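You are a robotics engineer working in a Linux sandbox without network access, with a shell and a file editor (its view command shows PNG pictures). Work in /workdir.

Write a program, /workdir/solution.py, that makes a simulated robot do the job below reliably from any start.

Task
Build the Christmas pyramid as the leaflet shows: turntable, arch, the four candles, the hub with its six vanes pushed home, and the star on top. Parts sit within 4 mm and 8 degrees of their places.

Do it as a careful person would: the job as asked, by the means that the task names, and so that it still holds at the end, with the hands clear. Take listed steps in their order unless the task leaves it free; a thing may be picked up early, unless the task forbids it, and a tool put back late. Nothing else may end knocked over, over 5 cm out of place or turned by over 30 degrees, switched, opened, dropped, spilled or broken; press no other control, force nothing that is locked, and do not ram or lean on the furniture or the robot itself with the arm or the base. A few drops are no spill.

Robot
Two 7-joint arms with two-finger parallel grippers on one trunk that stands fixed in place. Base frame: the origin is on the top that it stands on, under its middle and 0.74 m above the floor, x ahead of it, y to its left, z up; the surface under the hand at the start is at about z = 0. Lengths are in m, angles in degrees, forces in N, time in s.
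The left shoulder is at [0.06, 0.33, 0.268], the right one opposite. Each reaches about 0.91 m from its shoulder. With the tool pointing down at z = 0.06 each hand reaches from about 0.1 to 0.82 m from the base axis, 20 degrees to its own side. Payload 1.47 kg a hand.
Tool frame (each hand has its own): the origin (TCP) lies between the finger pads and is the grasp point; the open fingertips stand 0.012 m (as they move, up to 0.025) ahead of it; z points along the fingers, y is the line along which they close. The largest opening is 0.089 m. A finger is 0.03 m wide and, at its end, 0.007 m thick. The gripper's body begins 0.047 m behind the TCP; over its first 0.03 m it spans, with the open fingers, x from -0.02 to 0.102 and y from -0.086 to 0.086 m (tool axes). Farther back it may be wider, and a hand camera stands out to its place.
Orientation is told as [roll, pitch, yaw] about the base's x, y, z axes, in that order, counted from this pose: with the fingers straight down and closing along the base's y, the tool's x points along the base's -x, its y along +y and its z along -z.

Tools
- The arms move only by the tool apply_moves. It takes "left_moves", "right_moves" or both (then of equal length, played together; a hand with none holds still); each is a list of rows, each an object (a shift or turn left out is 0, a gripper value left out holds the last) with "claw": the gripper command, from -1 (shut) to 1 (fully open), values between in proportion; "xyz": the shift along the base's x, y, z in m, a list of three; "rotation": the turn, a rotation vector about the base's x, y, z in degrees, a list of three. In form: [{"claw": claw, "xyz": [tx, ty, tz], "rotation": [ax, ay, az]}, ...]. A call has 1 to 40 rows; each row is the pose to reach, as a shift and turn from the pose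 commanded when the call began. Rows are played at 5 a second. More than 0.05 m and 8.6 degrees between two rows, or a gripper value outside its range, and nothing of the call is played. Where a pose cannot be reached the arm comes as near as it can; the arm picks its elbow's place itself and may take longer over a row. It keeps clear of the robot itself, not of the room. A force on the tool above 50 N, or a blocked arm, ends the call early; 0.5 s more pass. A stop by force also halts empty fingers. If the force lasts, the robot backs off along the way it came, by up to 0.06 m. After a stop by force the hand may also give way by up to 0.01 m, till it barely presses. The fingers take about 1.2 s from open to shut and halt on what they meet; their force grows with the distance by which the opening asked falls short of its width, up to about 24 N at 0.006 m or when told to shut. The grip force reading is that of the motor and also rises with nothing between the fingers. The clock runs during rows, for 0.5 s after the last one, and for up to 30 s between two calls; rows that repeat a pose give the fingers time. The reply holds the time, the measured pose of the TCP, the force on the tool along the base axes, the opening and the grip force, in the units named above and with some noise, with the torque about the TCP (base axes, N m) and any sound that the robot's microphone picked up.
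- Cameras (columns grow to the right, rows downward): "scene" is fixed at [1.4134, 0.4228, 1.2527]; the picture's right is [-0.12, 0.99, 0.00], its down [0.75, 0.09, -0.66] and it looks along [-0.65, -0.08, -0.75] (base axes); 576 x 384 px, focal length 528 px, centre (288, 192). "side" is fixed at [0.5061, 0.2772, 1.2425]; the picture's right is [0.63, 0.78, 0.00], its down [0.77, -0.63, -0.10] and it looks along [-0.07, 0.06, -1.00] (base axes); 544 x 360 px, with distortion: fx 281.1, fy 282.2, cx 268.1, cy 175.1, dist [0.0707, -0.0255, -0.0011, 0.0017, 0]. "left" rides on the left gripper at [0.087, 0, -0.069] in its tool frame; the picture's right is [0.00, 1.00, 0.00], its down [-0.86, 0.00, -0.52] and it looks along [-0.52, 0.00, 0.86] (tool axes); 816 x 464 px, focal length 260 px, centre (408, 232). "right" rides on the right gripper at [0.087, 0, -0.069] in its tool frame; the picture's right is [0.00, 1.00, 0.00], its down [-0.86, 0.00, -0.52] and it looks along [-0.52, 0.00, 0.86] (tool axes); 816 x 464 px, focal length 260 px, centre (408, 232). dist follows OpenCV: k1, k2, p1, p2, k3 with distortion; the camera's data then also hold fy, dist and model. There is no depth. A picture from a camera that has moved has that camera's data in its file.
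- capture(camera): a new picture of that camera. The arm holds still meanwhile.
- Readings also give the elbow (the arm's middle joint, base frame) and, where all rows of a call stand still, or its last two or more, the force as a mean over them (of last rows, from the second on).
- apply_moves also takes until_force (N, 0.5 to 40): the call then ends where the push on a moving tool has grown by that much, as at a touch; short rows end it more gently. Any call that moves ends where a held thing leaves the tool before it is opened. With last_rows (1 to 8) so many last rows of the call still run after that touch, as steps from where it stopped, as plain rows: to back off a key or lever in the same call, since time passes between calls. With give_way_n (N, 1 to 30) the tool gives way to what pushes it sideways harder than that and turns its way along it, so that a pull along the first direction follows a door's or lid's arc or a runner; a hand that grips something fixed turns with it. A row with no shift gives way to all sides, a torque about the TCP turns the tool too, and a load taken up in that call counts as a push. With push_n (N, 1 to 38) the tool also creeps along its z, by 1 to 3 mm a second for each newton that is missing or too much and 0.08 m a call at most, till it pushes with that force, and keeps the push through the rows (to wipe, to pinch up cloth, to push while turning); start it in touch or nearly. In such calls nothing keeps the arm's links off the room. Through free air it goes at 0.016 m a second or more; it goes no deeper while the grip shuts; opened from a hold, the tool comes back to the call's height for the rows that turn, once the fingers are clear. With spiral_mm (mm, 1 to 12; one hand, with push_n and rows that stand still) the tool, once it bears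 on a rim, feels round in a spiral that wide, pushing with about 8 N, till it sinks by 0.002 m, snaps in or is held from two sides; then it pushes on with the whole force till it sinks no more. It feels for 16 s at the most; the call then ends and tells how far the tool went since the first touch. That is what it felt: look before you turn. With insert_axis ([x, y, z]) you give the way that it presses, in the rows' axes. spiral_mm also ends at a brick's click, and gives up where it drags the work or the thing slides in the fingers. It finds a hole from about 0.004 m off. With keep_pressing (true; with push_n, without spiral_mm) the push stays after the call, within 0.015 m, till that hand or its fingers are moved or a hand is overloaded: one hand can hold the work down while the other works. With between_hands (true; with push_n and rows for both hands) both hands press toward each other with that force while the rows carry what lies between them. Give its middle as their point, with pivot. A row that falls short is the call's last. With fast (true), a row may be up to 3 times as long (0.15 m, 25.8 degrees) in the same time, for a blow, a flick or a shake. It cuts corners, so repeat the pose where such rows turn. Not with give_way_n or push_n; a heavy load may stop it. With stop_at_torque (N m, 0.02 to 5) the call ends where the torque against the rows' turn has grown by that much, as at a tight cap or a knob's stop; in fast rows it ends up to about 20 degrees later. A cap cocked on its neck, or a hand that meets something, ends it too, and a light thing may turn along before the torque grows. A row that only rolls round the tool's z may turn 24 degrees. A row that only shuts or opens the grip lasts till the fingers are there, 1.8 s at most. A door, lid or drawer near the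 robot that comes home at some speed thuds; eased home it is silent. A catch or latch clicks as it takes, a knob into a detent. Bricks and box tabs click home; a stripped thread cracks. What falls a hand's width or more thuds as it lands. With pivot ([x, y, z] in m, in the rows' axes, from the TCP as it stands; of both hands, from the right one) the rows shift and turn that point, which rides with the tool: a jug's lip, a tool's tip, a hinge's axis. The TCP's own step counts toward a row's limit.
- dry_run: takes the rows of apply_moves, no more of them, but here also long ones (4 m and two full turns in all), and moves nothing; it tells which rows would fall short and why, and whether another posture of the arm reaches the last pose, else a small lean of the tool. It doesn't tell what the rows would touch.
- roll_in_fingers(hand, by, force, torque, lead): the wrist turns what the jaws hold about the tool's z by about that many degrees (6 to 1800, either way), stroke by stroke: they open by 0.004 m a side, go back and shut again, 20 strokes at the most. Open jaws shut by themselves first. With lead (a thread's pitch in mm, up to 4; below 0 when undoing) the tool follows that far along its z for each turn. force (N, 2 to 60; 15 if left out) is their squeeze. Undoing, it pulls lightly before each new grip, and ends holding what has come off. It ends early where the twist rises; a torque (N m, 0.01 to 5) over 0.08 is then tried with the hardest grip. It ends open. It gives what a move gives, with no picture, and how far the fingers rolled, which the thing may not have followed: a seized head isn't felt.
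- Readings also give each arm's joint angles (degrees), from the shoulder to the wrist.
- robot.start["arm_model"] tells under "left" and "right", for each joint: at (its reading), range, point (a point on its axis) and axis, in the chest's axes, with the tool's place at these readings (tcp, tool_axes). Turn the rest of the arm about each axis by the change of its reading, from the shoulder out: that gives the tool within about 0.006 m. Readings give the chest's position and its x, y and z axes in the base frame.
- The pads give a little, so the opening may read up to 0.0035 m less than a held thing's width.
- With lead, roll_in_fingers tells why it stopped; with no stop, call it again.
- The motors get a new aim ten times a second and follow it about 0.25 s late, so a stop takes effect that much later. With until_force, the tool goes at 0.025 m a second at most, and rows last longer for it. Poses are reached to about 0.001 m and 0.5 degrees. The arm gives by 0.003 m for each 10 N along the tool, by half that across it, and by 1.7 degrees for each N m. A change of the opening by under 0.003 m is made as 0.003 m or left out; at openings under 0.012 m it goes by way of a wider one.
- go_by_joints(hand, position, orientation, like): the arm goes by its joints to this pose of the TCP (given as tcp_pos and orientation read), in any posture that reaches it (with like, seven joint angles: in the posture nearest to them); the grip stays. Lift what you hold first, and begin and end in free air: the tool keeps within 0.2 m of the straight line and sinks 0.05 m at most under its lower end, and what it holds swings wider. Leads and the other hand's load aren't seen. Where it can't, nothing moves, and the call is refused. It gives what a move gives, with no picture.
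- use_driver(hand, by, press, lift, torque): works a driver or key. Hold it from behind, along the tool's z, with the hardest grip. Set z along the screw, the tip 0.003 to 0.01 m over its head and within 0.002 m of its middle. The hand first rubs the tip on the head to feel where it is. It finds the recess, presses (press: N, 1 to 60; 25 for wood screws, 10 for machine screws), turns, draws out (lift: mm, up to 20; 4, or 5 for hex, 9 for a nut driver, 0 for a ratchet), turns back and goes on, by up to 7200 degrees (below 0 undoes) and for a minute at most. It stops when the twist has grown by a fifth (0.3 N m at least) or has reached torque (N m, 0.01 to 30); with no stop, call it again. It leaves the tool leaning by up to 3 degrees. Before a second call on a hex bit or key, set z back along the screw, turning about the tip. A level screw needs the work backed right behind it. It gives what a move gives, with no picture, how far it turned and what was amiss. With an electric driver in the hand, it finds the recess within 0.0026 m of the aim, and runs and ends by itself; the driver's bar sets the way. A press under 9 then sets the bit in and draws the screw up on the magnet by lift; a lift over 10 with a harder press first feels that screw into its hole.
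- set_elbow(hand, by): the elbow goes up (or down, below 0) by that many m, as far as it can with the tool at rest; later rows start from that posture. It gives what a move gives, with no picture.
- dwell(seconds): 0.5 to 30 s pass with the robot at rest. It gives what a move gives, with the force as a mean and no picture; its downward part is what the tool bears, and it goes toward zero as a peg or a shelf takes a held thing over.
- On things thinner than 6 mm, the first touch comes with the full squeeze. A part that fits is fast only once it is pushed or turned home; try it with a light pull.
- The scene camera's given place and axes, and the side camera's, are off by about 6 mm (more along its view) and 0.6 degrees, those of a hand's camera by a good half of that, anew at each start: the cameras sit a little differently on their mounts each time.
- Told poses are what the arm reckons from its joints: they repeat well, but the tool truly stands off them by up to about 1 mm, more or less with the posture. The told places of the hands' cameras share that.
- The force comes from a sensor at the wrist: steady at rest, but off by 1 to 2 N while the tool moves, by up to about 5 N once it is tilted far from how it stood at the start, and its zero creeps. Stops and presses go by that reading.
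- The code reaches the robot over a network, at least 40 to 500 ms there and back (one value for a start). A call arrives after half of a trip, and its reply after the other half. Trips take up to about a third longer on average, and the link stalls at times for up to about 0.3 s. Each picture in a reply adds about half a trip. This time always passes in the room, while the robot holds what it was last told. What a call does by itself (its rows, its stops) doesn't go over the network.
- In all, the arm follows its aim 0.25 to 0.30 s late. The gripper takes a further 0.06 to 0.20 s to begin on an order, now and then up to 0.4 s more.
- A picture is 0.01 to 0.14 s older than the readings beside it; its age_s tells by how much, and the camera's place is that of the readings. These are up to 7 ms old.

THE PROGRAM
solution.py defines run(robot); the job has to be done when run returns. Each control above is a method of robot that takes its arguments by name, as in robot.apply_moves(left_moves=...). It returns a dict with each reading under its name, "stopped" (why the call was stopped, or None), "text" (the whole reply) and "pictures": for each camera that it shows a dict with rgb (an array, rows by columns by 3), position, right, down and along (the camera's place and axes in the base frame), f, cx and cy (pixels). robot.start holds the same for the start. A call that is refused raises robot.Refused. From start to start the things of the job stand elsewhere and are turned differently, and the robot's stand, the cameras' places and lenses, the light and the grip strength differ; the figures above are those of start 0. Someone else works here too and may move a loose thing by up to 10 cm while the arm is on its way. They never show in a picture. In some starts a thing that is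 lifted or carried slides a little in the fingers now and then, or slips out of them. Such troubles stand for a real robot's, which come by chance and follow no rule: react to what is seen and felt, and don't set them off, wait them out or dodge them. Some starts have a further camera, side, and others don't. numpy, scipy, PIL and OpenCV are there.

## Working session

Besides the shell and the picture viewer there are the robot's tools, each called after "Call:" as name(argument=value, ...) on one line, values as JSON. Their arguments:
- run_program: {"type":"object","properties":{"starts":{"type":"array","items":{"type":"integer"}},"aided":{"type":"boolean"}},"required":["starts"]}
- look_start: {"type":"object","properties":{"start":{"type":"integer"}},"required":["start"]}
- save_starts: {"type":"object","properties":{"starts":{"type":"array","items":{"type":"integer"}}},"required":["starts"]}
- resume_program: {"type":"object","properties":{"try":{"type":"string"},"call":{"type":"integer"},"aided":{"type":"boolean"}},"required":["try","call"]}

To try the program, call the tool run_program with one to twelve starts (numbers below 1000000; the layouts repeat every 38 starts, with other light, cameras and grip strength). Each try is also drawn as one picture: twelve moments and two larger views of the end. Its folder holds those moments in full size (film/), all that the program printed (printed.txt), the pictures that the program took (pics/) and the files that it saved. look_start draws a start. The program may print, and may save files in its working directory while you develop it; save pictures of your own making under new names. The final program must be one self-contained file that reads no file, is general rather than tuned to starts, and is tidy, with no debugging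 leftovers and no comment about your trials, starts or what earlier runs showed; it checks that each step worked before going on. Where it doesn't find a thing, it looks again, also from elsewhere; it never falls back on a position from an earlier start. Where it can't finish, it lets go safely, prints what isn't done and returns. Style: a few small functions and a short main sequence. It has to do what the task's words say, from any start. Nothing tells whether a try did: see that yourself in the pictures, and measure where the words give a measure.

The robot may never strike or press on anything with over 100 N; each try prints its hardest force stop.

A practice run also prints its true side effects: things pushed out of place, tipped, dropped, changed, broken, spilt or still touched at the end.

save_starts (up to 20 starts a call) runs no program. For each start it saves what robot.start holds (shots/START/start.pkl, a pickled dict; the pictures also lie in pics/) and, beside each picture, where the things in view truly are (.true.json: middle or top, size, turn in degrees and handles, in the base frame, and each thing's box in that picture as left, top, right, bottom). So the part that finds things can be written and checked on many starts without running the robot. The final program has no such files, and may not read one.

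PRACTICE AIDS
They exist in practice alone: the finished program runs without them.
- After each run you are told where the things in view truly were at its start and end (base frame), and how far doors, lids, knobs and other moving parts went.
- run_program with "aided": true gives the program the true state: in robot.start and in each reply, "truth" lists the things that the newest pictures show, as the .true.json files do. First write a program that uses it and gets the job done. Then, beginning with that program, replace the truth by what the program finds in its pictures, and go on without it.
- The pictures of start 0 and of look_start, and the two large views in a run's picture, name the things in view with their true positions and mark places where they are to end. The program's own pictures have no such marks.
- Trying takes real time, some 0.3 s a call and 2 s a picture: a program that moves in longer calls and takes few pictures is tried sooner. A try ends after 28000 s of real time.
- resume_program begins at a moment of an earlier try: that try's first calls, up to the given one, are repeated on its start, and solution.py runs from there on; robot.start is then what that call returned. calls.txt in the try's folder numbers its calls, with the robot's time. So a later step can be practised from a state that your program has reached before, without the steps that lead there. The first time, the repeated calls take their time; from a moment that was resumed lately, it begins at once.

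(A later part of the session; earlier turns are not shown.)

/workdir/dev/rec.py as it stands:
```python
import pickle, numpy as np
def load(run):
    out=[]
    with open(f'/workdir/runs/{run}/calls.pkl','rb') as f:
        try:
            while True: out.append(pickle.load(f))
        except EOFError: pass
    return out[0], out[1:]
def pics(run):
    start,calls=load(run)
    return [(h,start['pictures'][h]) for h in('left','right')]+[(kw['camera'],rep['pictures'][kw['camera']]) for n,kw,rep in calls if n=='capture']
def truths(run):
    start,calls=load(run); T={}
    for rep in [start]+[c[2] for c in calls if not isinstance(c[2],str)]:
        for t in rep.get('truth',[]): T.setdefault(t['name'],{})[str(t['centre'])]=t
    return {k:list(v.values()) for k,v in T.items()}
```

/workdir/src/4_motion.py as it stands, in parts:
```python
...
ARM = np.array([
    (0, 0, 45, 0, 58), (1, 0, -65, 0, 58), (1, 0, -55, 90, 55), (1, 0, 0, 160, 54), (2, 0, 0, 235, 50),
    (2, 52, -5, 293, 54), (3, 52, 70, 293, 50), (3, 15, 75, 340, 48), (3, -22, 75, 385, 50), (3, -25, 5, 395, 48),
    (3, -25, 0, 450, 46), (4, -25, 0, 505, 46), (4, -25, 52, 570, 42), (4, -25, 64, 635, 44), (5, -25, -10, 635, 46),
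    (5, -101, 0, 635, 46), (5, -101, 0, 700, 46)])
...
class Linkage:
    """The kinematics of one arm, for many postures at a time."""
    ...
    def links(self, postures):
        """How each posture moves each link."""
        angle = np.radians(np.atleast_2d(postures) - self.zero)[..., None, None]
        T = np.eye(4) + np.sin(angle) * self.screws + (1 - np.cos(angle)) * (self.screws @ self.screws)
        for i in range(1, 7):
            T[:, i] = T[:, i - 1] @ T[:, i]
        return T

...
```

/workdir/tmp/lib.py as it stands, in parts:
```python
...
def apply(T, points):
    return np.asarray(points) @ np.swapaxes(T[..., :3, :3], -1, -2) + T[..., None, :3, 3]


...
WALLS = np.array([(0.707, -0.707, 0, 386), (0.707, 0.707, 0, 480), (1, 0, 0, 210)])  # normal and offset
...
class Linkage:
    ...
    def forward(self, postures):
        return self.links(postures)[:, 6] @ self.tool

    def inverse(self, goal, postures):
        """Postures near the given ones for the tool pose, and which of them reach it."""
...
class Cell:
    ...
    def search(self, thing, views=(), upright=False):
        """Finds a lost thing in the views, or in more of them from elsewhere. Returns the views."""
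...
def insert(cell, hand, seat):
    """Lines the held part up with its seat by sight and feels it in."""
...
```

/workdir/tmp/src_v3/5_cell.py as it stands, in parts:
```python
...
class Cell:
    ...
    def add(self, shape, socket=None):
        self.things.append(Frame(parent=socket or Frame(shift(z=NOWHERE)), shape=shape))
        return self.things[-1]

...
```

```bash
cd /workdir; cat > tmp/lean.py <<'E'
import sys; sys.path.insert(0,'/workdir/dev'); sys.path.insert(0,'/workdir/tmp')
from rec import *; from lib import *
import pickle,glob,re
np.set_printoptions(precision=0, suppress=True, linewidth=200)
def stream(run):
    with open(f'/workdir/runs/{run}/calls.pkl','rb') as f:
        try:
            while True: yield pickle.load(f)
        except EOFError: pass
for run in sys.argv[1:]:
    it=stream(run); start=next(it); L=Linkage(start,'left'); n=0; out=[]
    for name,kw,rep in it:
        if isinstance(rep,str): continue
        n+=1
        if 'left_joint angles' not in rep or name=='capture': continue
        q=np.array(rep['left_joint angles']); links=L.links(q)
        c=apply(links[:,ARM[:,0]],L.balls)[0,:,0]; g=(c@WALLS[:,:3].T+WALLS[:,3])[:,0]-ARM[:,4]
        m=re.search(r'the [a-z ]+leant[^\n]*',rep['text'])
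        if m or g[3:].min()<22: print(run[-4:],n,q,'wall gaps',g[2:10],'elbow',np.array(rep['left_elbow'])*1000,'ball',c[3+g[3:].argmin()],m.group(0)[9:] if m else '')
E
OMP_NUM_THREADS=1 python tmp/lean.py 040_start418 040_start441 040_start450 040_start452 040_start446 040_start440 040_start442 040_start449 036_start1008 037_start1009 039_start394 | cut -c1-230
```

```text
t418 47 [102. -80. -22. 160. -22.  98. -38.] wall gaps [ 46.  56.  20.   3.  63. 106. 140.  98.] elbow [139. 599. 369.] ball [134. 600. 370.] 
t418 49 [100. -82. -25. 166. -25.  94. -38.] wall gaps [ 44.  50.  12.  -7.  50.  97. 134.  94.] elbow [130. 605. 359.] ball [126. 605. 360.] 
t418 51 [ 98. -83. -28. 171. -28.  91. -39.] wall gaps [ 43.  47.   6. -12.  42.  91. 131.  94.] elbow [126. 608. 350.] ball [122. 609. 351.] upper arm leant on something, up to 26 N
t418 52 [ 98. -83. -28. 170. -28.  91. -39.] wall gaps [ 43.  46.   6. -13.  42.  91. 131.  94.] elbow [126. 608. 351.] ball [121. 609. 352.] upper arm leant on something, up to 36 N
t418 53 [103. -77. -21. 156. -21.  99. -38.] wall gaps [ 47.  58.  24.   7.  68. 110. 143. 100.] elbow [140. 593. 382.] ball [135. 594. 383.] upper arm leant on something, up to 30 N
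t418 153 [-15. -47.  18. 156.  15.  69. 128.] wall gaps [155.  82.  59.  68.  19.  60.  98. 157.] elbow [-110.  268.  504.] ball [-112.  336.  521.] 
t441 23 [102. -79. -21. 162. -20.  96.  34.] wall gaps [ 46.  55.  19.   0.  60. 103. 138.  95.] elbow [135. 599. 372.] ball [130. 599. 373.] 
t441 25 [100. -82. -24. 168. -23.  93.  33.] wall gaps [ 44.  50.  11.  -9.  49.  95. 132.  92.] elbow [128. 605. 359.] ball [124. 606. 360.] 
t441 27 [102. -84. -28. 171. -27.  92.  35.] wall gaps [ 45.  54.  17.   1.  59. 106. 145. 104.] elbow [143. 605. 347.] ball [138. 606. 349.] upper arm leant on something, up to 63 N
t441 28 [104. -81. -24. 165. -23.  96.  36.] wall gaps [ 47.  60.  25.   9.  70. 114. 149. 105.] elbow [148. 599. 360.] ball [143. 600. 362.] 
t441 30 [105. -80. -22. 161. -22.  97.  66.] wall gaps [ 48.  62.  28.  13.  74. 117. 150. 105.] elbow [149. 596. 368.] ball [145. 596. 370.] 
t441 32 [102. -82. -25. 167. -25.  94.  66.] wall gaps [ 46.  56.  20.   3.  62. 108. 144. 102.] elbow [143. 602. 355.] ball [138. 603. 357.] 
t441 34 [101. -84. -28. 172. -28.  91.  65.] wall gaps [ 44.  51.  13.  -4.  53. 101. 140. 100.] elbow [136. 607. 347.] ball [132. 607. 349.] 
t441 35 [101. -84. -28. 172. -28.  91.  65.] wall gaps [ 44.  51.  13.  -4.  53. 101. 140. 100.] elbow [136. 607. 347.] ball [132. 607. 349.] 
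t441 36 [104. -80. -22. 163. -22.  96.  66.] wall gaps [ 47.  59.  24.   8.  69. 112. 147. 103.] elbow [145. 598. 366.] ball [140. 599. 367.] 
t441 186 [ -8. -51.  32. 157.  27.  72. 139.] wall gaps [143.  67.  36.  46.  14.  66. 115. 160.] elbow [-135.  272.  486.] ball [-121.  334.  515.] 
t450 23 [ 99. -74. -23. 159. -24. 104. -16.] wall gaps [ 45.  51.  12.  -4.  51.  98. 135.  97.] elbow [122. 592. 395.] ball [117. 593. 396.] 
t450 25 [ 98. -76. -25. 164. -27. 100. -15.] wall gaps [ 43.  47.   7. -10.  44.  92. 133.  96.] elbow [119. 597. 385.] ball [114. 598. 386.] 
t450 27 [ 97. -77. -28. 169. -30.  97. -15.] wall gaps [ 43.  45.   3. -13.  38.  89. 132.  98.] elbow [117. 600. 378.] ball [113. 601. 380.] upper arm leant on something, up to 31 N
t450 28 [ 97. -77. -28. 169. -30.  97. -15.] wall gaps [ 43.  45.   4. -13.  39.  90. 132.  98.] elbow [117. 600. 379.] ball [113. 601. 380.] upper arm leant on something, up to 39 N
t450 29 [ 99. -74. -23. 160. -25. 102. -15.] wall gaps [ 44.  50.  11.  -5.  50.  97. 135.  97.] elbow [122. 593. 393.] ball [117. 594. 394.] upper arm leant on something, up to 36 N
t450 47 [ 79. -42.  -8. 150.  -5.  72. -60.] wall gaps [ 59.  53.  15.  12.  52. 107. 154. 131.] elbow [ 38. 486. 520.] ball [ 33. 486. 520.] 
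t450 49 [ 79. -41.  -8. 155.  -6.  65. -60.] wall gaps [ 61.  54.  18.  16.  56. 112. 161. 139.] elbow [ 38. 480. 524.] ball [ 33. 479. 524.] 
t450 53 [ 78. -42.  -7. 147.  -4.  75. -61.] wall gaps [ 59.  51.  13.   9.  49. 102. 147. 125.] elbow [ 34. 487. 519.] ball [ 29. 487. 519.] 
t450 153 [ 19. -32.   0. 163.   2.  49. 123.] wall gaps [121.  64.  32.  42.  14.  68. 118. 159.] elbow [-47. 366. 544.] ball [-23. 432. 544.] 
t450 154 [ 19. -32.   0. 163.   2.  49. 123.] wall gaps [121.  64.  32.  42.  14.  68. 118. 159.] elbow [-47. 366. 544.] ball [-23. 432. 544.] 
t450 163 [ 18. -31.   2. 163.   2.  48. 123.] wall gaps [123.  67.  36.  48.  20.  74. 124. 165.] elbow [-43. 361. 546.] ball [-19. 428. 547.] 
t450 166 [ 18. -31.   2. 163.   2.  48. 123.] wall gaps [123.  67.  36.  48.  20.  74. 124. 165.] elbow [-42. 361. 546.] ball [-19. 428. 547.] 
t450 167 [ 18. -31.   2. 163.   2.  48. 123.] wall gaps [123.  67.  36.  48.  20.  74. 124. 165.] elbow [-42. 361. 546.] ball [-19. 428. 547.] 
t450 382 [ 16. -30.  -1. 118.  -0.  92. 106.] wall gaps [127.  71.  42.  54.  21.  60.  96. 141.] elbow [-37. 359. 548.] ball [-18. 427. 548.] 
t452 25 [103. -79. -22. 161. -21.  96.  38.] wall gaps [ 47.  58.  23.   6.  66. 109. 144. 100.] elbow [140. 597. 373.] ball [136. 598. 374.] 
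t452 27 [101. -81. -24. 168. -24.  93.  38.] wall gaps [ 45.  52.  14.  -4.  55. 101. 138.  97.] elbow [133. 604. 360.] ball [129. 604. 361.] 
t452 29 [ 99. -82. -27. 172. -26.  90.  37.] wall gaps [ 43.  47.   7. -12.  44.  92. 132.  93.] elbow [126. 607. 354.] ball [122. 608. 356.] upper arm leant on something, up to 21 N
t452 30 [ 99. -82. -27. 172. -27.  90.  37.] wall gaps [ 43.  48.   8. -10.  45.  94. 133.  95.] elbow [128. 607. 352.] ball [123. 608. 354.] upper arm leant on something, up to 28 N
t452 31 [102. -79. -22. 163. -22.  95.  38.] wall gaps [ 46.  55.  19.   1.  60. 105. 140.  98.] elbow [136. 599. 370.] ball [132. 600. 372.] 
t452 51 [ 73. -39.  -2. 149.  -1.  71. -59.] wall gaps [ 64.  52.  14.  11.  49. 104. 151. 131.] elbow [ 19. 470. 528.] ball [ 14. 468. 527.] 
t452 53 [ 73. -38.  -1. 154.  -1.  64. -59.] wall gaps [ 65.  54.  17.  16.  54. 110. 159. 139.] elbow [ 20. 464. 531.] ball [ 15. 463. 530.] 
t452 57 [ 74. -40.  -2. 146.  -1.  74. -59.] wall gaps [ 63.  51.  12.   9.  48. 101. 147. 126.] elbow [ 19. 473. 526.] ball [ 15. 472. 526.] 
t452 159 [ 18. -33.   0. 164.   2.  48. 122.] wall gaps [121.  63.  30.  39.  11.  64. 114. 156.] elbow [-50. 367. 542.] ball [-27. 433. 543.] 
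t452 160 [ 18. -33.   0. 164.   2.  48. 122.] wall gaps [121.  63.  30.  39.  11.  64. 114. 156.] elbow [-50. 367. 542.] ball [-27. 433. 543.] 
t452 169 [ 18. -32.   2. 164.   2.  48. 124.] wall gaps [123.  65.  33.  44.  16.  70. 120. 161.] elbow [-49. 362. 543.] ball [-24. 428. 545.] 
t452 172 [ 18. -32.   2. 164.   2.  48. 124.] wall gaps [123.  65.  33.  44.  16.  70. 120. 161.] elbow [-49. 362. 543.] ball [-24. 428. 545.] 
t452 173 [ 18. -32.   2. 164.   2.  48. 124.] wall gaps [123.  65.  33.  44.  16.  70. 120. 161.] elbow [-49. 362. 543.] ball [-24. 428. 545.] 
t446 46 [102. -71. -16. 159. -21.  99. -37.] wall gaps [ 48.  59.  24.   7.  68. 110. 144. 100.] elbow [128. 581. 413.] ball [123. 582. 413.] 
t446 48 [100. -72. -18. 165. -23.  94. -38.] wall gaps [ 46.  54.  18.   1.  60. 105. 141.  99.] elbow [123. 586. 405.] ball [118. 587. 406.] 
t446 50 [100. -73. -20. 169. -25.  91. -37.] wall gaps [ 45.  52.  15.  -2.  55. 102. 140. 100.] elbow [122. 589. 401.] ball [117. 590. 402.] 
t446 51 [100. -73. -20. 169. -25.  91. -37.] wall gaps [ 45.  52.  15.  -2.  55. 102. 140. 100.] elbow [122. 589. 401.] ball [117. 590. 402.] 
t446 52 [102. -70. -15. 155. -20. 101. -38.] wall gaps [ 48.  60.  26.  10.  71. 112. 144.  98.] elbow [128. 578. 418.] ball [123. 579. 418.] 
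t446 150 [-16. -47.  19. 156.  16.  69. 127.] wall gaps [156.  83.  60.  70.  21.  61.  99. 158.] elbow [-111.  264.  503.] ball [-114.  332.  520.] 
t440 22 [104. -71. -19. 160. -18.  90. -23.] wall gaps [ 49.  64.  32.  19.  81. 124. 158. 114.] elbow [142. 579. 410.] ball [137. 580. 410.] 
t440 24 [103. -72. -21. 166. -20.  85. -24.] wall gaps [ 48.  60.  25.  12.  71. 117. 154. 111.] elbow [136. 583. 405.] ball [131. 584. 406.] 
t440 26 [102. -72. -23. 170. -22.  81. -23.] wall gaps [ 47.  57.  22.   9.  66. 114. 153. 113.] elbow [134. 585. 402.] ball [129. 586. 404.] 
t440 27 [102. -72. -23. 170. -22.  81. -24.] wall gaps [ 47.  57.  22.   9.  66. 114. 153. 113.] elbow [134. 585. 402.] ball [129. 586. 404.] 
t440 28 [104. -72. -19. 162. -18.  88. -23.] wall gaps [ 49.  63.  30.  17.  78. 121. 156. 112.] elbow [140. 580. 408.] ball [135. 581. 409.] 
t440 47 [ 70. -38.   0. 148.   0.  70. -56.] wall gaps [ 66.  51.  13.  11.  47. 103. 151. 133.] elbow [ 11. 462. 530.] ball [  6. 460. 530.] 
t440 49 [ 70. -37.   1. 153.   0.  64. -55.] wall gaps [ 68.  54.  18.  18.  54. 111. 161. 142.] elbow [ 13. 455. 534.] ball [  9. 453. 534.] 
t440 53 [ 71. -39.   0. 145.  -0.  74. -55.] wall gaps [ 65.  50.  11.   9.  46. 100. 146. 127.] elbow [ 12. 466. 528.] ball [  7. 465. 528.] 
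t442 23 [102. -75. -20. 161. -19.  92.  -2.] wall gaps [ 47.  58.  23.   7.  67. 110. 145. 102.] elbow [135. 590. 393.] ball [130. 590. 394.] 
t442 25 [101. -77. -22. 167. -22.  89.  -2.] wall gaps [ 46.  54.  17.   0.  59. 105. 142. 101.] elbow [131. 595. 383.] ball [127. 596. 385.] 
t442 27 [ 99. -77. -24. 171. -24.  85.  -3.] wall gaps [ 44.  49.  10.  -8.  48.  96. 136.  98.] elbow [123. 599. 379.] ball [119. 599. 380.] 
t442 28 [ 99. -77. -24. 171. -24.  85.  -3.] wall gaps [ 44.  49.  10.  -8.  48.  96. 136.  98.] elbow [123. 599. 379.] ball [119. 599. 380.] 
t442 29 [102. -76. -20. 163. -19.  92.  -2.] wall gaps [ 46.  56.  20.   3.  63. 107. 142.  99.] elbow [132. 592. 389.] ball [127. 593. 390.] 
t442 49 [ 73. -40. -17. 148. -12.  72. -74.] wall gaps [ 63.  49.  10.  12.  35.  94. 146. 141.] elbow [ 30. 480. 523.] ball [ 15. 476. 447.] 
t442 51 [ 73. -40. -19. 153. -13.  66. -73.] wall gaps [ 64.  52.  14.  18.  39. 100. 153. 149.] elbow [ 34. 477. 526.] ball [ 17. 473. 449.] 
t442 53 [ 73. -38. -20. 156. -14.  60. -73.] wall gaps [ 66.  55.  19.  25.  45. 106. 161. 158.] elbow [ 36. 469. 530.] ball [ 18. 467. 454.] 
t442 54 [ 73. -38. -20. 156. -14.  60. -73.] wall gaps [ 66.  55.  19.  25.  45. 106. 161. 158.] elbow [ 36. 469. 530.] ball [ 18. 467. 454.] 
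t442 55 [ 73. -41. -16. 145. -11.  75. -73.] wall gaps [ 62.  48.   8.   9.  34.  91. 141. 135.] elbow [ 29. 483. 521.] ball [ 15. 478. 445.] 
t442 73 [  7. -30.  -1. 118.  -0.  92. -88.] wall gaps [139.  78.  53.  64.  21.  55.  86. 140.] elbow [-40. 344. 548.] ball [-33. 413. 548.] 
t442 156 [ 19. -33.   0. 164.   2.  48. 123.] wall gaps [121.  63.  30.  39.  11.  64. 114. 156.] elbow [-50. 367. 542.] ball [-27. 433. 543.] 
t442 157 [ 19. -33.   0. 164.   2.  48. 123.] wall gaps [121.  63.  31.  40.  11.  65. 115. 156.] elbow [-50. 367. 542.] ball [-27. 433. 543.] 
t442 166 [ 18. -31.   2. 163.   2.  48. 123.] wall gaps [124.  67.  37.  48.  21.  74. 125. 165.] elbow [-43. 361. 546.] ball [-19. 427. 547.] 
t442 169 [ 18. -31.   2. 163.   2.  48. 123.] wall gaps [124.  67.  37.  49.  21.  75. 125. 166.] elbow [-42. 361. 546.] ball [-18. 427. 548.] 
t442 170 [ 18. -31.   2. 163.   2.  48. 123.] wall gaps [124.  67.  37.  49.  21.  75. 125. 166.] elbow [-42. 361. 546.] ball [-18. 427. 548.] 
t449 871 [-72. -58.  44. 150.  29. 100. 159.] wall gaps [223. 202. 234. 280. 223. 238. 253. 312.] elbow [ 24. 103. 457.] ball [ 18. 202. 354.] wrist leant on something, up to 7 N
1008 8 [ -8. -41.  17. 135.  11.  85.  14.] wall gaps [148.  77.  51.  62.  19.  60.  99. 153.] elbow [-92. 294. 521.] ball [-86. 363. 535.] 
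1008 28 [105. -83. -31. 170. -31.  91.  59.] wall gaps [ 48.  61.  27.  17.  74. 122. 161. 121.] elbow [158. 599. 350.] ball [154. 600. 352.] 
1008 29 [105. -83. -31. 170. -31.  91.  59.] wall gaps [ 48.  61.  27.  17.  74. 122. 161. 121.] elbow [158. 599. 350.] ball [154. 600. 352.] 
1008 36 [ 94. -55. -10. 143.  -8.  92. -23.] wall gaps [ 50.  55.  19.   6.  61. 104. 137.  99.] elbow [ 84. 540. 478.] ball [ 79. 540. 478.] 
1008 37 [ 94. -55. -10. 143.  -8.  92. -23.] wall gaps [ 50.  55.  19.   6.  62. 104. 138.  99.] elbow [ 83. 539. 478.] ball [ 79. 539. 479.] 
1008 43 [ 98. -70. -14. 132. -15. 116. 156.] wall gaps [ 45.  50.  12.  -8.  50.  81. 104.  62.] elbow [106. 583. 418.] ball [102. 583. 419.] 
1008 44 [102. -76. -17. 142. -18. 114. 160.] wall gaps [ 47.  58.  23.   4.  65. 100. 126.  80.] elbow [134. 593. 385.] ball [130. 594. 386.] upper arm leant on something, up to 25 N
1008 60 [104. -83. -31. 170. -31.  91.  59.] wall gaps [ 48.  61.  27.  17.  74. 122. 161. 121.] elbow [158. 599. 350.] ball [153. 600. 353.] 
1008 61 [104. -83. -31. 170. -31.  91.  59.] wall gaps [ 48.  61.  27.  17.  74. 122. 161. 121.] elbow [158. 599. 350.] ball [153. 600. 353.] 
1008 81 [ 68. -39.  -7. 148.  -5.  71. 108.] wall gaps [ 67.  48.   9.   9.  35.  94. 144. 136.] elbow [ 11. 466. 528.] ball [  4. 467. 451.] 
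1008 83 [ 67. -38.  -7. 153.  -5.  64. 108.] wall gaps [ 69.  51.  12.  14.  40. 100. 152. 144.] elbow [ 12. 460. 532.] ball [  4. 462. 454.] 
1008 85 [ 67. -36.  -7. 157.  -5.  59. 108.] wall gaps [ 71.  54.  17.  21.  47. 107. 161. 153.] elbow [ 14. 451. 536.] ball [  5. 456. 459.] 
1008 86 [ 67. -36.  -7. 157.  -5.  59. 108.] wall gaps [ 71.  54.  17.  21.  47. 107. 161. 153.] elbow [ 14. 452. 536.] ball [  5. 456. 459.] 
1008 87 [ 67. -39.  -6. 147.  -4.  73. 108.] wall gaps [ 67.  47.   7.   7.  33.  91. 141. 132.] elbow [  9. 466. 528.] ball [  4. 464. 528.] 
1008 88 [ 67. -39.  -6. 147.  -4.  73. 108.] wall gaps [ 67.  47.   7.   7.  33.  91. 141. 132.] elbow [  9. 466. 528.] ball [  4. 464. 528.] 
1008 89 [ 67. -39.  -6. 147.  -4.  73. 108.] wall gaps [ 67.  47.   7.   7.  33.  91. 141. 132.] elbow [  9. 466. 528.] ball [  4. 464. 528.] 
1008 101 [ 92. -55. -25. 139. -20.  93. 152.] wall gaps [ 50.  53.  15.  11.  53. 103. 144. 120.] elbow [ 91. 541. 475.] ball [ 87. 541. 477.] 
1008 103 [ 92. -55. -25. 139. -20.  93. 152.] wall gaps [ 50.  53.  15.  11.  53. 103. 144. 120.] elbow [ 91. 541. 476.] ball [ 86. 540. 477.] 
1008 105 [ 68. -40.  -7. 148.  -5.  71. 108.] wall gaps [ 66.  47.   7.   7.  34.  92. 142. 134.] elbow [ 11. 468. 527.] ball [  6. 466. 528.] 
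1008 107 [ 67. -38.  -7. 153.  -5.  64. 108.] wall gaps [ 69.  51.  12.  14.  40. 100. 152. 144.] elbow [ 12. 459. 532.] ball [  5. 462. 454.] 
1008 109 [ 67. -36.  -7. 156.  -5.  59. 107.] wall gaps [ 71.  54.  17.  22.  47. 107. 161. 154.] elbow [ 15. 451. 536.] ball [  6. 456. 459.] 
1008 110 [ 67. -36.  -7. 156.  -5.  59. 107.] wall gaps [ 71.  54.  17.  22.  47. 107. 161. 154.] elbow [ 15. 451. 536.] ball [  6. 456. 459.] 
1008 111 [ 68. -39.  -7. 146.  -5.  73. 108.] wall gaps [ 66.  48.   8.   8.  35.  92. 142. 133.] elbow [ 12. 467. 528.] ball [  7. 466. 528.] 
1008 153 [ -7. -41.  17. 135.  11.  85.  14.] wall gaps [147.  77.  50.  61.  18.  59.  98. 152.] elbow [-93. 295. 521.] ball [-86. 363. 535.] 
1008 169 [  -6.  -41.   16.  136.   10.   85. -165.] wall gaps [146.  75.  48.  58.  15.  56.  95. 149.] elbow [-93. 299. 521.] ball [-87. 367. 534.] 
1009 83 [ 92. -49. -15. 134. -24. 107. -55.] wall gaps [ 54.  58.  24.  19.  67. 113. 150. 120.] elbow [ 79. 516. 500.] ball [ 74. 516. 500.] 
1009 84 [ 92. -49. -15. 134. -24. 107. -55.] wall gaps [ 54.  59.  24.  20.  68. 113. 150. 120.] elbow [ 79. 516. 499.] ball [ 74. 516. 500.] 
1009 85 [ 92. -49. -15. 134. -24. 107. -55.] wall gaps [ 54.  59.  24.  20.  68. 113. 150. 120.] elbow [ 79. 516. 499.] ball [ 74. 516. 500.] 
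< truncated lines 103-105 >
...7. 151. 105.] elbow [147. 595. 373.] ball [143. 595. 374.] 
t394 28 [ 103.  -80.  -22.  172.  -22.   87. -104.] wall gaps [ 46.  57.  21.   4.  64. 109. 145. 102.] elbow [140. 599. 366.] ball [136. 600. 368.] 
t394 29 [ 103.  -80.  -22.  172.  -22.   87. -104.] wall gaps [ 47.  57.  22.   4.  65. 110. 146. 102.] elbow [141. 599. 367.] ball [136. 600. 368.] 
t394 30 [ 106.  -78.  -19.  165.  -18.   92. -103.] wall gaps [ 49.  64.  32.  16.  80. 121. 153. 106.] elbow [150. 592. 378.] ball [146. 593. 379.] 
t394 159 [ 19. -31.   0. 164.   2.  46. 123.] wall gaps [123.  68.  37.  48.  20.  73. 123. 165.] elbow [-41. 364. 546.] ball [-17. 430. 547.] 
t394 160 [ 19. -31.   0. 164.   2.  46. 123.] wall gaps [123.  67.  36.  48.  19.  72. 123. 164.] elbow [-41. 364. 546.] ball [-18. 430. 546.] 
t394 169 [ 18. -32.   2. 163.   2.  48. 124.] wall gaps [124.  67.  36.  47.  20.  74. 124. 165.] elbow [-44. 361. 545.] ball [-20. 427. 547.] 
t394 172 [ 18. -32.   2. 163.   2.  48. 124.] wall gaps [124.  67.  36.  47.  20.  74. 124. 165.] elbow [-44. 361. 545.] ball [-20. 427. 547.] 
t394 173 [ 18. -32.   2. 163.   2.  48. 124.] wall gaps [124.  67.  36.  47.  20.  74. 124. 165.] elbow [-44. 361. 545.] ball [-20. 427. 547.] 
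t394 424 [-58.   1.  -3. 128.  13.  68.  31.] wall gaps [194. 141. 145. 131.  63.  43.  25.  92.] elbow [ 88. 380. 560.] ball [182. 677. 395.] 
t394 425 [-56.   5.  -2. 136.  16.  56.  30.] wall gaps [193. 139. 142. 130.  61.  45.  30.  98.] elbow [101. 395. 556.] ball [188. 652. 331.] 
t394 427 [-56.  10.  -2. 137.  17.  50.  28.] wall gaps [192. 136. 138. 126.  56.  41.  26.  95.] elbow [115. 414. 548.] ball [189. 649. 296.] 
t394 429 [-55.  13.  -2. 137.  19.  46.  26.] wall gaps [191. 135. 136. 123.  54.  39.  25.  93.] elbow [126. 429. 541.] ball [191. 647. 273.] 
t394 430 [-55.  13.  -2. 137.  19.  47.  26.] wall gaps [191. 135. 136. 123.  54.  39.  25.  93.] elbow [126. 429. 541.] ball [191. 648. 274.] 
t394 431 [-55.   8.  -3. 136.  17.  53.  28.] wall gaps [192. 138. 140. 128.  59.  43.  28.  96.] elbow [110. 406. 552.] ball [188. 650. 310.] 
t394 432 [-55.   8.  -3. 136.  17.  53.  29.] wall gaps [192. 138. 140. 128.  59.  43.  28.  96.] elbow [109. 406. 552.] ball [189. 652. 312.] 
t394 433 [-55.  13.  -3. 137.  19.  47.  26.] wall gaps [191. 135. 136. 124.  54.  39.  25.  94.] elbow [126. 428. 541.] ball [191. 647. 274.] 
t394 434 [-55.  13.  -3. 137.  19.  47.  26.] wall gaps [191. 135. 136. 124.  54.  39.  25.  94.] elbow [126. 428. 541.] ball [191. 647. 274.] 
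t394 435 [-55.   9.  -4. 134.  16.  54.  28.] wall gaps [192. 137. 139. 125.  56.  39.  22.  90.] elbow [112. 412. 549.] ball [187. 665. 315.] 
t394 436 [-55.   9.  -4. 134.  16.  54.  28.] wall gaps [192. 137. 139. 125.  56.  39.  23.  90.] elbow [113. 412. 549.] ball [187. 665. 315.] 
t394 437 [-55.   9.  -4. 134.  16.  54.  28.] wall gaps [192. 137. 139. 125.  56.  39.  23.  90.] elbow [113. 412. 549.] ball [187. 665. 315.] 
t394 438 [-56.   5.  -6. 126.  14.  66.  30.] wall gaps [193. 139. 142. 127.  59.  38.  19.  86.] elbow [ 98. 396. 556.] ball [183. 690. 380.] 
t394 448 [-58.   1.  -3. 128.  13.  68.  31.] wall gaps [194. 141. 145. 131.  63.  44.  26.  93.] elbow [ 88. 379. 560.] ball [183. 677. 395.] 
t394 449 [-56.   5.  -2. 136.  16.  56.  30.] wall gaps [193. 139. 142. 130.  61.  44.  29.  97.] elbow [101. 394. 556.] ball [188. 651. 331.] 
t394 451 [-56.  10.  -2. 137.  18.  50.  28.] wall gaps [192. 137. 138. 126.  57.  41.  27.  95.] elbow [115. 414. 548.] ball [189. 648. 296.] 
t394 453 [-55.  13.  -2. 137.  19.  46.  26.] wall gaps [191. 135. 136. 123.  54.  39.  25.  94.] elbow [126. 429. 541.] ball [191. 646. 273.] 
t394 454 [-55.  13.  -2. 137.  19.  46.  26.] wall gaps [191. 135. 136. 124.  54.  39.  25.  94.] elbow [125. 427. 542.] ball [191. 646. 274.] 
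t394 455 [-55.   7.  -3. 137.  17.  53.  29.] wall gaps [193. 138. 140. 129.  59.  43.  29.  97.] elbow [109. 404. 552.] ball [189. 649. 312.] 
t394 456 [-55.   7.  -3. 136.  17.  53.  29.] wall gaps [193. 138. 140. 128.  59.  43.  29.  97.] elbow [109. 404. 552.] ball [189. 650. 313.] 
t394 457 [-55.  13.  -3. 137.  19.  46.  26.] wall gaps [191. 135. 137. 124.  55.  40.  26.  95.] elbow [126. 427. 542.] ball [191. 646. 274.] 
t394 458 [-55.  13.  -3. 137.  19.  46.  26.] wall gaps [191. 135. 137. 124.  55.  40.  26.  95.] elbow [126. 427. 542.] ball [191. 646. 274.] 
t394 459 [-55.   9.  -4. 134.  16.  54.  28.] wall gaps [192. 137. 139. 126.  57.  40.  24.  91.] elbow [112. 411. 550.] ball [187. 662. 315.] 
t394 460 [-55.   9.  -4. 134.  16.  54.  28.] wall gaps [192. 137. 139. 126.  57.  40.  24.  91.] elbow [112. 411. 550.] ball [187. 662. 315.] 
t394 461 [-55.   9.  -4. 134.  16.  54.  28.] wall gaps [192. 137. 139. 126.  57.  40.  24.  91.] elbow [112. 411. 550.] ball [187. 662. 315.] 
t394 462 [-56.   4.  -6. 127.  14.  66.  30.] wall gaps [193. 139. 142. 127.  59.  39.  20.  86.] elbow [ 97. 395. 556.] ball [183. 688. 379.] 
t394 513 [-57.   1.  -3. 128.  13.  68.  31.] wall gaps [194. 141. 145. 131.  63.  44.  26.  93.] elbow [ 88. 379. 560.] ball [183. 676. 395.] 
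t394 514 [-56.   5.  -2. 136.  16.  56.  30.] wall gaps [193. 139. 142. 130.  61.  45.  30.  98.] elbow [101. 394. 556.] ball [188. 651. 331.] 
t394 516 [-55.  10.  -2. 137.  18.  50.  28.] wall gaps [192. 137. 138. 126.  57.  41.  27.  95.] elbow [115. 414. 548.] ball [189. 647. 296.] 
t394 518 [-55.  13.  -2. 137.  19.  46.  26.] wall gaps [191. 135. 136. 124.  54.  39.  25.  94.] elbow [126. 428. 541.] ball [191. 646. 272.] 
t394 519 [-55.  13.  -2. 137.  19.  46.  26.] wall gaps [191. 135. 136. 124.  55.  40.  26.  95.] elbow [125. 427. 542.] ball [191. 645. 274.] 
t394 520 [-55.   7.  -3. 137.  17.  53.  29.] wall gaps [193. 138. 141. 129.  59.  44.  29.  98.] elbow [109. 403. 552.] ball [189. 648. 311.] 
t394 521 [-55.   7.  -3. 137.  17.  53.  29.] wall gaps [193. 138. 140. 129.  59.  44.  29.  97.] elbow [109. 404. 552.] ball [188. 649. 312.] 
t394 522 [-54.  13.  -3. 137.  19.  47.  26.] wall gaps [191. 135. 137. 124.  55.  40.  26.  95.] elbow [126. 427. 542.] ball [191. 646. 274.] 
t394 523 [-54.  13.  -3. 137.  19.  47.  26.] wall gaps [191. 135. 137. 124.  55.  40.  26.  95.] elbow [126. 427. 542.] ball [191. 646. 274.] 
t394 524 [-55.   9.  -4. 134.  16.  54.  28.] wall gaps [192. 137. 139. 126.  57.  40.  24.  91.] elbow [112. 411. 550.] ball [188. 663. 316.] 
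t394 525 [-55.   9.  -4. 134.  16.  54.  28.] wall gaps [192. 137. 139. 126.  57.  40.  24.  91.] elbow [112. 411. 550.] ball [188. 663. 316.] 
t394 526 [-55.   9.  -4. 134.  16.  54.  28.] wall gaps [192. 137. 139. 126.  57.  40.  24.  91.] elbow [112. 411. 550.] ball [188. 663. 316.] 
t394 527 [-55.   4.  -6. 127.  14.  66.  30.] wall gaps [193. 139. 142. 127.  59.  39.  20.  87.] elbow [ 97. 394. 556.] ball [183. 688. 380.] 
t394 585 [-57.   1.  -3. 128.  13.  68.  31.] wall gaps [194. 141. 145. 131.  63.  44.  26.  93.] elbow [ 88. 379. 560.] ball [183. 676. 396.] 
t394 586 [-56.   5.  -2. 136.  16.  56.  30.] wall gaps [193. 139. 142. 130.  61.  45.  30.  98.] elbow [101. 394. 556.] ball [189. 651. 331.] 
t394 588 [-55.  10.  -2. 137.  18.  50.  28.] wall gaps [192. 137. 138. 126.  57.  42.  27.  96.] elbow [115. 414. 548.] ball [190. 648. 296.] 
t394 590 [-58.  13.   1. 137.  18.  46.  27.] wall gaps [189. 133. 133. 120.  51.  36.  22.  91.] elbow [123. 430. 541.] ball [191. 647. 272.] 
t394 591 [-58.  13.   0. 137.  18.  46.  27.] wall gaps [189. 133. 134. 121.  51.  37.  23.  92.] elbow [123. 429. 542.] ball [190. 647. 274.] 
t394 592 [-58.   7.  -0. 136.  17.  53.  29.] wall gaps [191. 137. 139. 126.  57.  41.  27.  95.] elbow [108. 406. 552.] ball [188. 651. 311.] 
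t394 593 [-58.   7.  -0. 136.  16.  53.  29.] wall gaps [192. 137. 139. 127.  58.  42.  27.  96.] elbow [108. 405. 552.] ball [189. 650. 312.] 
t394 594 [-57.  13.  -0. 137.  18.  46.  27.] wall gaps [190. 134. 134. 121.  52.  37.  23.  92.] elbow [123. 429. 542.] ball [191. 647. 274.] 
t394 595 [-57.  13.  -0. 137.  18.  46.  27.] wall gaps [190. 134. 134. 121.  52.  37.  23.  92.] elbow [123. 429. 542.] ball [189. 647. 274.] 
t394 596 [-58.   9.  -2. 134.  16.  54.  28.] wall gaps [191. 136. 138. 124.  55.  38.  22.  89.] elbow [110. 412. 550.] ball [186. 663. 315.] 
t394 597 [-58.   9.  -2. 134.  16.  54.  28.] wall gaps [191. 136. 138. 124.  55.  38.  22.  89.] elbow [110. 412. 550.] ball [186. 663. 315.] 
t394 598 [-58.   9.  -2. 134.  16.  54.  28.] wall gaps [191. 136. 138. 124.  55.  38.  22.  89.] elbow [110. 412. 550.] ball [186. 663. 315.] 
t394 599 [-58.   4.  -4. 127.  13.  66.  30.] wall gaps [192. 139. 141. 126.  58.  38.  19.  85.] elbow [ 96. 394. 556.] ball [181. 688. 379.] 
t394 665 [-60.   1.  -1. 128.  13.  68.  31.] wall gaps [193. 141. 144. 130.  62.  43.  25.  92.] elbow [ 88. 381. 560.] ball [183. 679. 396.] 
t394 666 [-58.   5.   0. 135.  16.  56.  30.] wall gaps [192. 138. 141. 129.  60.  44.  29.  97.] elbow [101. 396. 556.] ball [189. 653. 331.] 
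t394 668 [-58.  10.   0. 137.  17.  50.  28.] wall gaps [191. 135. 137. 124.  55.  39.  25.  93.] elbow [114. 415. 548.] ball [188. 649. 296.] 
t394 670 [-58.  13.   0. 137.  18.  47.  26.] wall gaps [189. 133. 133. 120.  51.  36.  22.  91.] elbow [124. 431. 541.] ball [190. 648. 272.] 
t394 671 [-58.  13.   0. 137.  18.  47.  27.] wall gaps [190. 133. 134. 121.  51.  37.  23.  92.] elbow [123. 429. 542.] ball [190. 647. 274.] 
t394 672 [-57.   7.  -1. 136.  16.  53.  29.] wall gaps [192. 137. 139. 127.  58.  42.  27.  96.] elbow [108. 405. 552.] ball [189. 650. 312.] 
t394 673 [-57.   7.  -1. 136.  17.  53.  29.] wall gaps [192. 137. 139. 127.  58.  42.  27.  95.] elbow [108. 405. 552.] ball [188. 650. 312.] 
t394 674 [-57.  13.  -1. 137.  18.  47.  27.] wall gaps [190. 134. 134. 121.  52.  37.  23.  92.] elbow [124. 429. 542.] ball [190. 647. 273.] 
t394 675 [-57.  13.  -1. 137.  18.  47.  27.] wall gaps [190. 134. 134. 121.  52.  37.  23.  92.] elbow [124. 429. 541.] ball [190. 647. 273.] 
t394 676 [-57.   9.  -2. 134.  16.  54.  28.] wall gaps [191. 136. 138. 124.  55.  37.  21.  89.] elbow [111. 413. 549.] ball [186. 664. 314.] 
t394 677 [-57.   9.  -2. 134.  16.  54.  28.] wall gaps [191. 136. 138. 124.  55.  37.  21.  89.] elbow [111. 413. 549.] ball [186. 664. 314.] 
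t394 678 [-57.   9.  -2. 134.  16.  54.  28.] wall gaps [191. 136. 138. 124.  55.  37.  21.  89.] elbow [111. 413. 549.] ball [186. 664. 314.] 
t394 679 [-58.   4.  -4. 127.  14.  66.  30.] wall gaps [192. 139. 141. 126.  58.  37.  18.  84.] elbow [ 97. 396. 556.] ball [181. 689. 379.] 
t394 697 [-57.   1.  -4. 128.  14.  68.  31.] wall gaps [194. 141. 144. 131.  62.  43.  25.  92.] elbow [ 89. 381. 560.] ball [182. 678. 394.] 
t394 698 [-56.   5.  -3. 135.  16.  57.  30.] wall gaps [193. 139. 142. 130.  60.  44.  29.  97.] elbow [102. 395. 555.] ball [187. 653. 330.] 
t394 700 [-55.  10.  -3. 137.  18.  51.  28.] wall gaps [192. 137. 138. 126.  57.  41.  26.  95.] elbow [116. 415. 548.] ball [188. 649. 295.] 
t394 702 [-55.  13.  -3. 137.  19.  47.  26.] wall gaps [191. 135. 136. 123.  54.  39.  25.  93.] elbow [126. 429. 541.] ball [190. 647. 272.] 
t394 703 [-55.  13.  -3. 137.  19.  47.  26.] wall gaps [191. 135. 136. 123.  54.  39.  25.  93.] elbow [125. 428. 542.] ball [189. 647. 274.] 
t394 704 [-55.  13.  -3. 137.  19.  48.  26.] wall gaps [191. 135. 136. 123.  54.  39.  25.  93.] elbow [125. 428. 542.] ball [189. 647. 274.] 
t394 705 [-54.   8.  -4. 136.  17.  53.  29.] wall gaps [193. 138. 140. 128.  59.  43.  28.  96.] elbow [110. 406. 552.] ball [188. 650. 310.] 
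t394 706 [-55.   8.  -4. 136.  17.  53.  29.] wall gaps [193. 138. 140. 128.  59.  43.  28.  96.] elbow [110. 406. 552.] ball [188. 650. 310.] 
t394 707 [-55.   8.  -4. 136.  17.  53.  29.] wall gaps [193. 138. 140. 128.  59.  43.  28.  96.] elbow [110. 406. 552.] ball [188. 650. 310.] 
t394 708 [-54.   8.  -4. 136.  17.  53.  29.] wall gaps [193. 138. 140. 128.  59.  43.  28.  96.] elbow [110. 406. 552.] ball [188. 650. 310.] 
t394 709 [-55.   3.  -6. 129.  14.  65.  30.] wall gaps [194. 140. 143. 129.  61.  42.  24.  91.] elbow [ 94. 388. 558.] ball [182. 676. 375.] 
t394 733 [-34.   4. -29. 125.  14.  69.  29.] wall gaps [195. 143. 148. 133.  66.  44.  24.  89.] elbow [ 98. 387. 558.] ball [177. 691. 397.] 
t394 734 [-33.   8. -28. 132.  19.  58.  26.] wall gaps [197. 146. 152. 140.  72.  53.  35. 102.] elbow [119. 398. 552.] ball [185. 665. 334.] 
t394 736 [-34.  13. -26. 133.  23.  54.  22.] wall gaps [198. 148. 156. 145.  77.  57.  40. 106.] elbow [140. 412. 543.] ball [188. 660. 300.] 
t394 738 [-34.  17. -25. 133.  26.  50.  20.] wall gaps [199. 150. 158. 148.  80.  61.  43. 110.] elbow [155. 422. 535.] ball [192. 657. 277.] 
t394 739 [-34.  17. -25. 133.  26.  50.  20.] wall gaps [199. 150. 158. 148.  80.  61.  44. 111.] elbow [155. 422. 535.] ball [193. 657. 278.] 
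t394 740 [-34.  17. -25. 133.  26.  50.  20.] wall gaps [199. 150. 158. 148.  80.  61.  44. 111.] elbow [155. 422. 535.] ball [192. 657. 277.] 
t394 741 [-33.  11. -27. 133.  21.  56.  24.] wall gaps [198. 147. 154. 143.  75.  56.  38. 105.] elbow [131. 405. 547.] ball [188. 662. 315.] 
t394 742 [-34.   6. -29. 126.  16.  66.  28.] wall gaps [196. 144. 150. 135.  68.  46.  26.  92.] elbow [107. 393. 555.] ball [180. 689. 379.] 
t394 768 [ -46.  -12.  -14.  127.    2.   65. -142.] wall gaps [196. 142. 146. 134.  65.  47.  30.  98.] elbow [ 42. 330. 565.] ball [165. 654. 483.] 
t394 769 [ -36.    6.  -23.  137.    4.   39. -142.] wall gaps [196. 144. 149. 137.  69.  51.  34. 101.] elbow [109. 392. 555.] ball [183. 659. 333.] 
t394 771 [ -38.   11.  -22.  138.    8.   33. -146.] wall gaps [197. 145. 151. 140.  72.  54.  37. 104.] elbow [131. 410. 546.] ball [183. 656. 296.] 
t394 773 [ -39.   15.  -20.  138.   12.   29. -148.] wall gaps [198. 146. 152. 142.  73.  55.  39. 107.] elbow [146. 423. 537.] ball [185. 652. 271.] 
t394 774 [ -39.   15.  -20.  138.   12.   28. -148.] wall gaps [198. 146. 152. 142.  73.  55.  39. 107.] elbow [146. 422. 538.] ball [185. 652. 272.] 
t394 775 [ -37.    9.  -22.  138.    7.   35. -144.] wall gaps [197. 145. 150. 139.  70.  52.  35. 102.] elbow [122. 402. 550.] ball [182. 657. 310.] 
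t394 776 [ -46.  -11.  -13.  128.    3.   63. -144.] wall gaps [196. 142. 147. 135.  66.  48.  32.  99.] elbow [ 49. 335. 565.] ball [170. 656. 472.] 
t394 806 [-30.  56.   2.  94. -55. -25.  32.] wall gaps [213. 175. 195. 218. 150. 163. 177. 249.] elbow [296. 464. 389.] ball [263. 526. 387.] forearm leant on something, up to 4 N
t394 807 [-30.  56.   2.  94. -55. -26.  31.] wall gaps [213. 176. 196. 219. 151. 164. 178. 249.] elbow [296. 464. 390.] ball [263. 525. 389.] forearm leant on something, up to 4 N
t394 808 [-34.  50.   8.  96. -61. -21.  35.] wall gaps [207. 164. 178. 200. 132. 146. 161. 233.] elbow [277. 471. 415.] ball [243. 531. 408.] forearm leant on something, up to 5 N
```

```bash
cd /workdir; cat > tmp/lean2.py <<'E'
import sys; sys.path.insert(0,'/workdir/dev'); sys.path.insert(0,'/workdir/tmp')
from lib import *
import pickle,glob,re,os
np.set_printoptions(precision=0, suppress=True, linewidth=200)
def stream(run):
    with open(f'{run}/calls.pkl','rb') as f:
        try:
            while True: yield pickle.load(f)
        except EOFError: pass
out={}
for run in sorted(glob.glob('runs/03[89]_*')+glob.glob('runs/040_*')+glob.glob('runs/036_start1008')):
    it=stream(run); start=next(it); rows=[]
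    for name,kw,rep in it:
        if name=='capture': continue
        rows.append((name,kw,rep if isinstance(rep,str) else {k:v for k,v in rep.items() if k not in('pictures','truth')}))
    out[os.path.basename(run)]=({k:v for k,v in start.items() if k not in('pictures','truth')},rows)
pickle.dump(out,open('tmp/motions.pkl','wb'))
E
OMP_NUM_THREADS=1 python tmp/lean2.py; cat > tmp/lean3.py <<'E'
import sys; sys.path.insert(0,'/workdir/tmp')
from lib import *
import pickle
np.set_printoptions(precision=0, suppress=True, linewidth=200)
M=pickle.load(open('tmp/motions.pkl','rb')); res=[]
for run,(start,rows) in M.items():
    L=Linkage(start,'left')
    def gap(q):
        c=apply(L.links(q)[:,ARM[:,0]],L.balls)[0,:,0]; return ((c@WALLS[:,:3].T+WALLS[:,3])[:,0]-ARM[:,4])[3:].min()
    like=None
    for name,kw,rep in rows:
        if isinstance(rep,str): continue
        q=np.array(rep['left_joint angles'])
        if name=='go_by_joints' and kw['hand']=='left': like=np.array(kw['like']); arrived=q; pred=like
        elif like is not None and 'left_moves' in kw: pred=L.inverse(L.forward(q)[0],pred)[0][0]
        else: continue
        res.append((gap(q)-gap(pred),gap(q),gap(pred),run,name,like,arrived,pred,q,'leant' in rep['text']))
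res=[r for r in res if r[1]<25]
seen=set()
for r in sorted(res,key=lambda r:r[0]):
    key=r[3],r[5].tobytes()
    if key in seen: continue
    seen.add(key)
    if len(seen)<22: print(np.array(r[:3]),r[3][-4:],r[4][:2],'like',r[5],'arr',r[6]-r[5],'pred',r[7],'is',r[8]-r[7],r[9])
print(len(seen))
E
OMP_NUM_THREADS=1 python tmp/lean3.py
```

```text
[-45.  -8.  36.] 1008 go like [110. -73. -16. 131. -17. 119. 166.] arr [-12.   3.   2.   1.   3.  -3. -10.] pred [110. -73. -16. 131. -17. 119. 166.] is [-12.   3.   2.   1.   3.  -3. -10.] False
[-26.   1.  27.] t452 ap like [108. -81. -24. 161. -24.  98.  42.] arr [-5.  2.  2.  0.  2. -2. -4.] pred [108. -82. -25. 163. -25.  97.  42.] is [-6.  2.  3.  0.  3. -2. -5.] False
[-22.   0.  22.] t441 go like [107. -81. -23. 161. -23.  98.  38.] arr [-5.  2.  2.  0.  2. -2. -4.] pred [107. -81. -23. 161. -23.  98.  38.] is [-5.  2.  2.  0.  2. -2. -4.] False
[-22.   7.  29.] t418 ap like [106. -81. -24. 160. -24.  99. -35.] arr [-4.  1.  2.  1.  2. -2. -3.] pred [108. -79. -23. 156. -23. 101. -34.] is [-5.  2.  2.  0.  2. -2. -4.] True
[-20.   2.  23.] t390 ap like [107. -77. -23. 159. -27. 106. -23.] arr [-4.  2.  2.  0.  2. -2. -3.] pred [106. -79. -25. 162. -29. 104. -23.] is [-5.  2.  2.  0.  2. -2. -4.] False
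[-20.  -5.  15.] t450 ap like [104. -76. -25. 158. -26. 106. -11.] arr [-5.  2.  2.  1.  2. -2. -4.] pred [104. -77. -25. 160. -27. 105. -11.] is [-5.  2.  3.  0.  2. -2. -4.] True
[-20.   3.  23.] t442 ap like [107. -76. -22. 161. -21.  94.   2.] arr [-4.  1.  2.  0.  2. -1. -4.] pred [106. -77. -23. 163. -22.  93.   2.] is [-5.  2.  3.  0.  3. -2. -4.] False
[-20.   4.  24.] t398 ap like [106. -74. -26. 157. -26. 104.  -8.] arr [-4.  2.  2.  0.  2. -2. -4.] pred [105. -75. -28. 160. -28. 102.  -7.] is [-5.  2.  3.  0.  2. -2. -4.] False
[-20.  24.  43.] t385 ap like [110. -72. -17. 160. -16.  91. -11.] arr [-3.  1.  2.  0.  2. -1. -3.] pred [111. -72. -16. 158. -16.  93. -10.] is [-5.  1.  2.  0.  2. -1. -4.] False
[-19.   4.  23.] 1008 go like [108. -82. -19. 146. -20. 114. 166.] arr [-5.  5.  1. -4.  2. -0. -5.] pred [108. -82. -19. 146. -20. 114. 166.] is [-5.  5.  1. -4.  2. -0. -5.] True
[-19.  16.  35.] t383 ap like [108. -76. -24. 159. -24.  95. -20.] arr [-4.  2.  2.  0.  2. -2. -3.] pred [109. -75. -24. 157. -23.  97. -20.] is [-5.  2.  2.  0.  2. -2. -4.] False
[-19.  -2.  17.] t406 ap like [107. -79. -24. 160. -24.  97. -26.] arr [-4.  2.  2.  0.  2. -2. -3.] pred [105. -82. -28. 166. -28.  94. -27.] is [-4.  2.  2.  0.  3. -2. -4.] False
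[-18.  11.  29.] 1008 ap like [100. -58. -29. 138. -24.  96. 157.] arr [-7.  3.  3.  0.  4. -2. -5.] pred [100. -58. -29. 138. -24.  96. 157.] is [-7.  3.  3.  0.  4. -2. -5.] False
[-17.  17.  34.] t440 ap like [108. -72. -21. 160. -20.  91. -21.] arr [-4.  1.  2.  0.  2. -1. -3.] pred [108. -73. -21. 162. -21.  90. -20.] is [-4.  1.  2.  0.  3. -1. -3.] False
[-17.  10.  27.] t446 ap like [106. -71. -18. 159. -23. 100. -35.] arr [-4.  1.  2.  0.  2. -1. -2.] pred [107. -71. -17. 155. -21. 103. -35.] is [-4.  1.  2.  0.  2. -1. -3.] False
[-16.  21.  37.] t409 ap like [110. -70. -21. 159. -20.  90. -39.] arr [-3.  1.  2.  0.  2. -1. -3.] pred [108. -72. -24. 165. -23.  86. -39.] is [-4.  1.  3.  0.  3. -1. -3.] False
[-14.  16.  30.] t383 go like [106. -68. -18. 144. -17. 103. -23.] arr [-4.  1.  1.  0.  2. -1. -3.] pred [106. -68. -18. 144. -17. 103. -23.] is [-4.  1.  1.  0.  2. -1. -3.] False
[-14.   8.  21.] t441 ap like [107. -81. -23. 161. -23.  98.  68.] arr [-2.  1.  1.  0.  1. -1. -2.] pred [107. -81. -24. 163. -24.  97.  68.] is [-3.  1.  1.  0.  2. -1. -3.] False
[-13.  17.  31.] t397 ap like [103. -67. -27. 156. -25.  88. -57.] arr [-3.  2.  2.  0.  2. -1. -2.] pred [104. -66. -25. 154. -24.  90. -56.] is [-4.  1.  2.  0.  2. -1. -3.] False
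[-12.  22.  34.] t381 ap like [101. -56. -22. 155. -18.  80. -12.] arr [-3.  1.  2.  0.  2. -1. -2.] pred [101. -56. -21. 153. -18.  82. -12.] is [-4.  1.  3.  0.  2. -1. -3.] False
[-11.   4.  15.] t394 ap like [ 109.  -77.  -19.  162.  -19.   94. -101.] arr [-2.  0.  1.  0.  1. -1. -2.] pred [ 105.  -81.  -24.  172.  -24.   88. -102.] is [-2.  1.  2.  0.  2. -1. -2.] False
118
```

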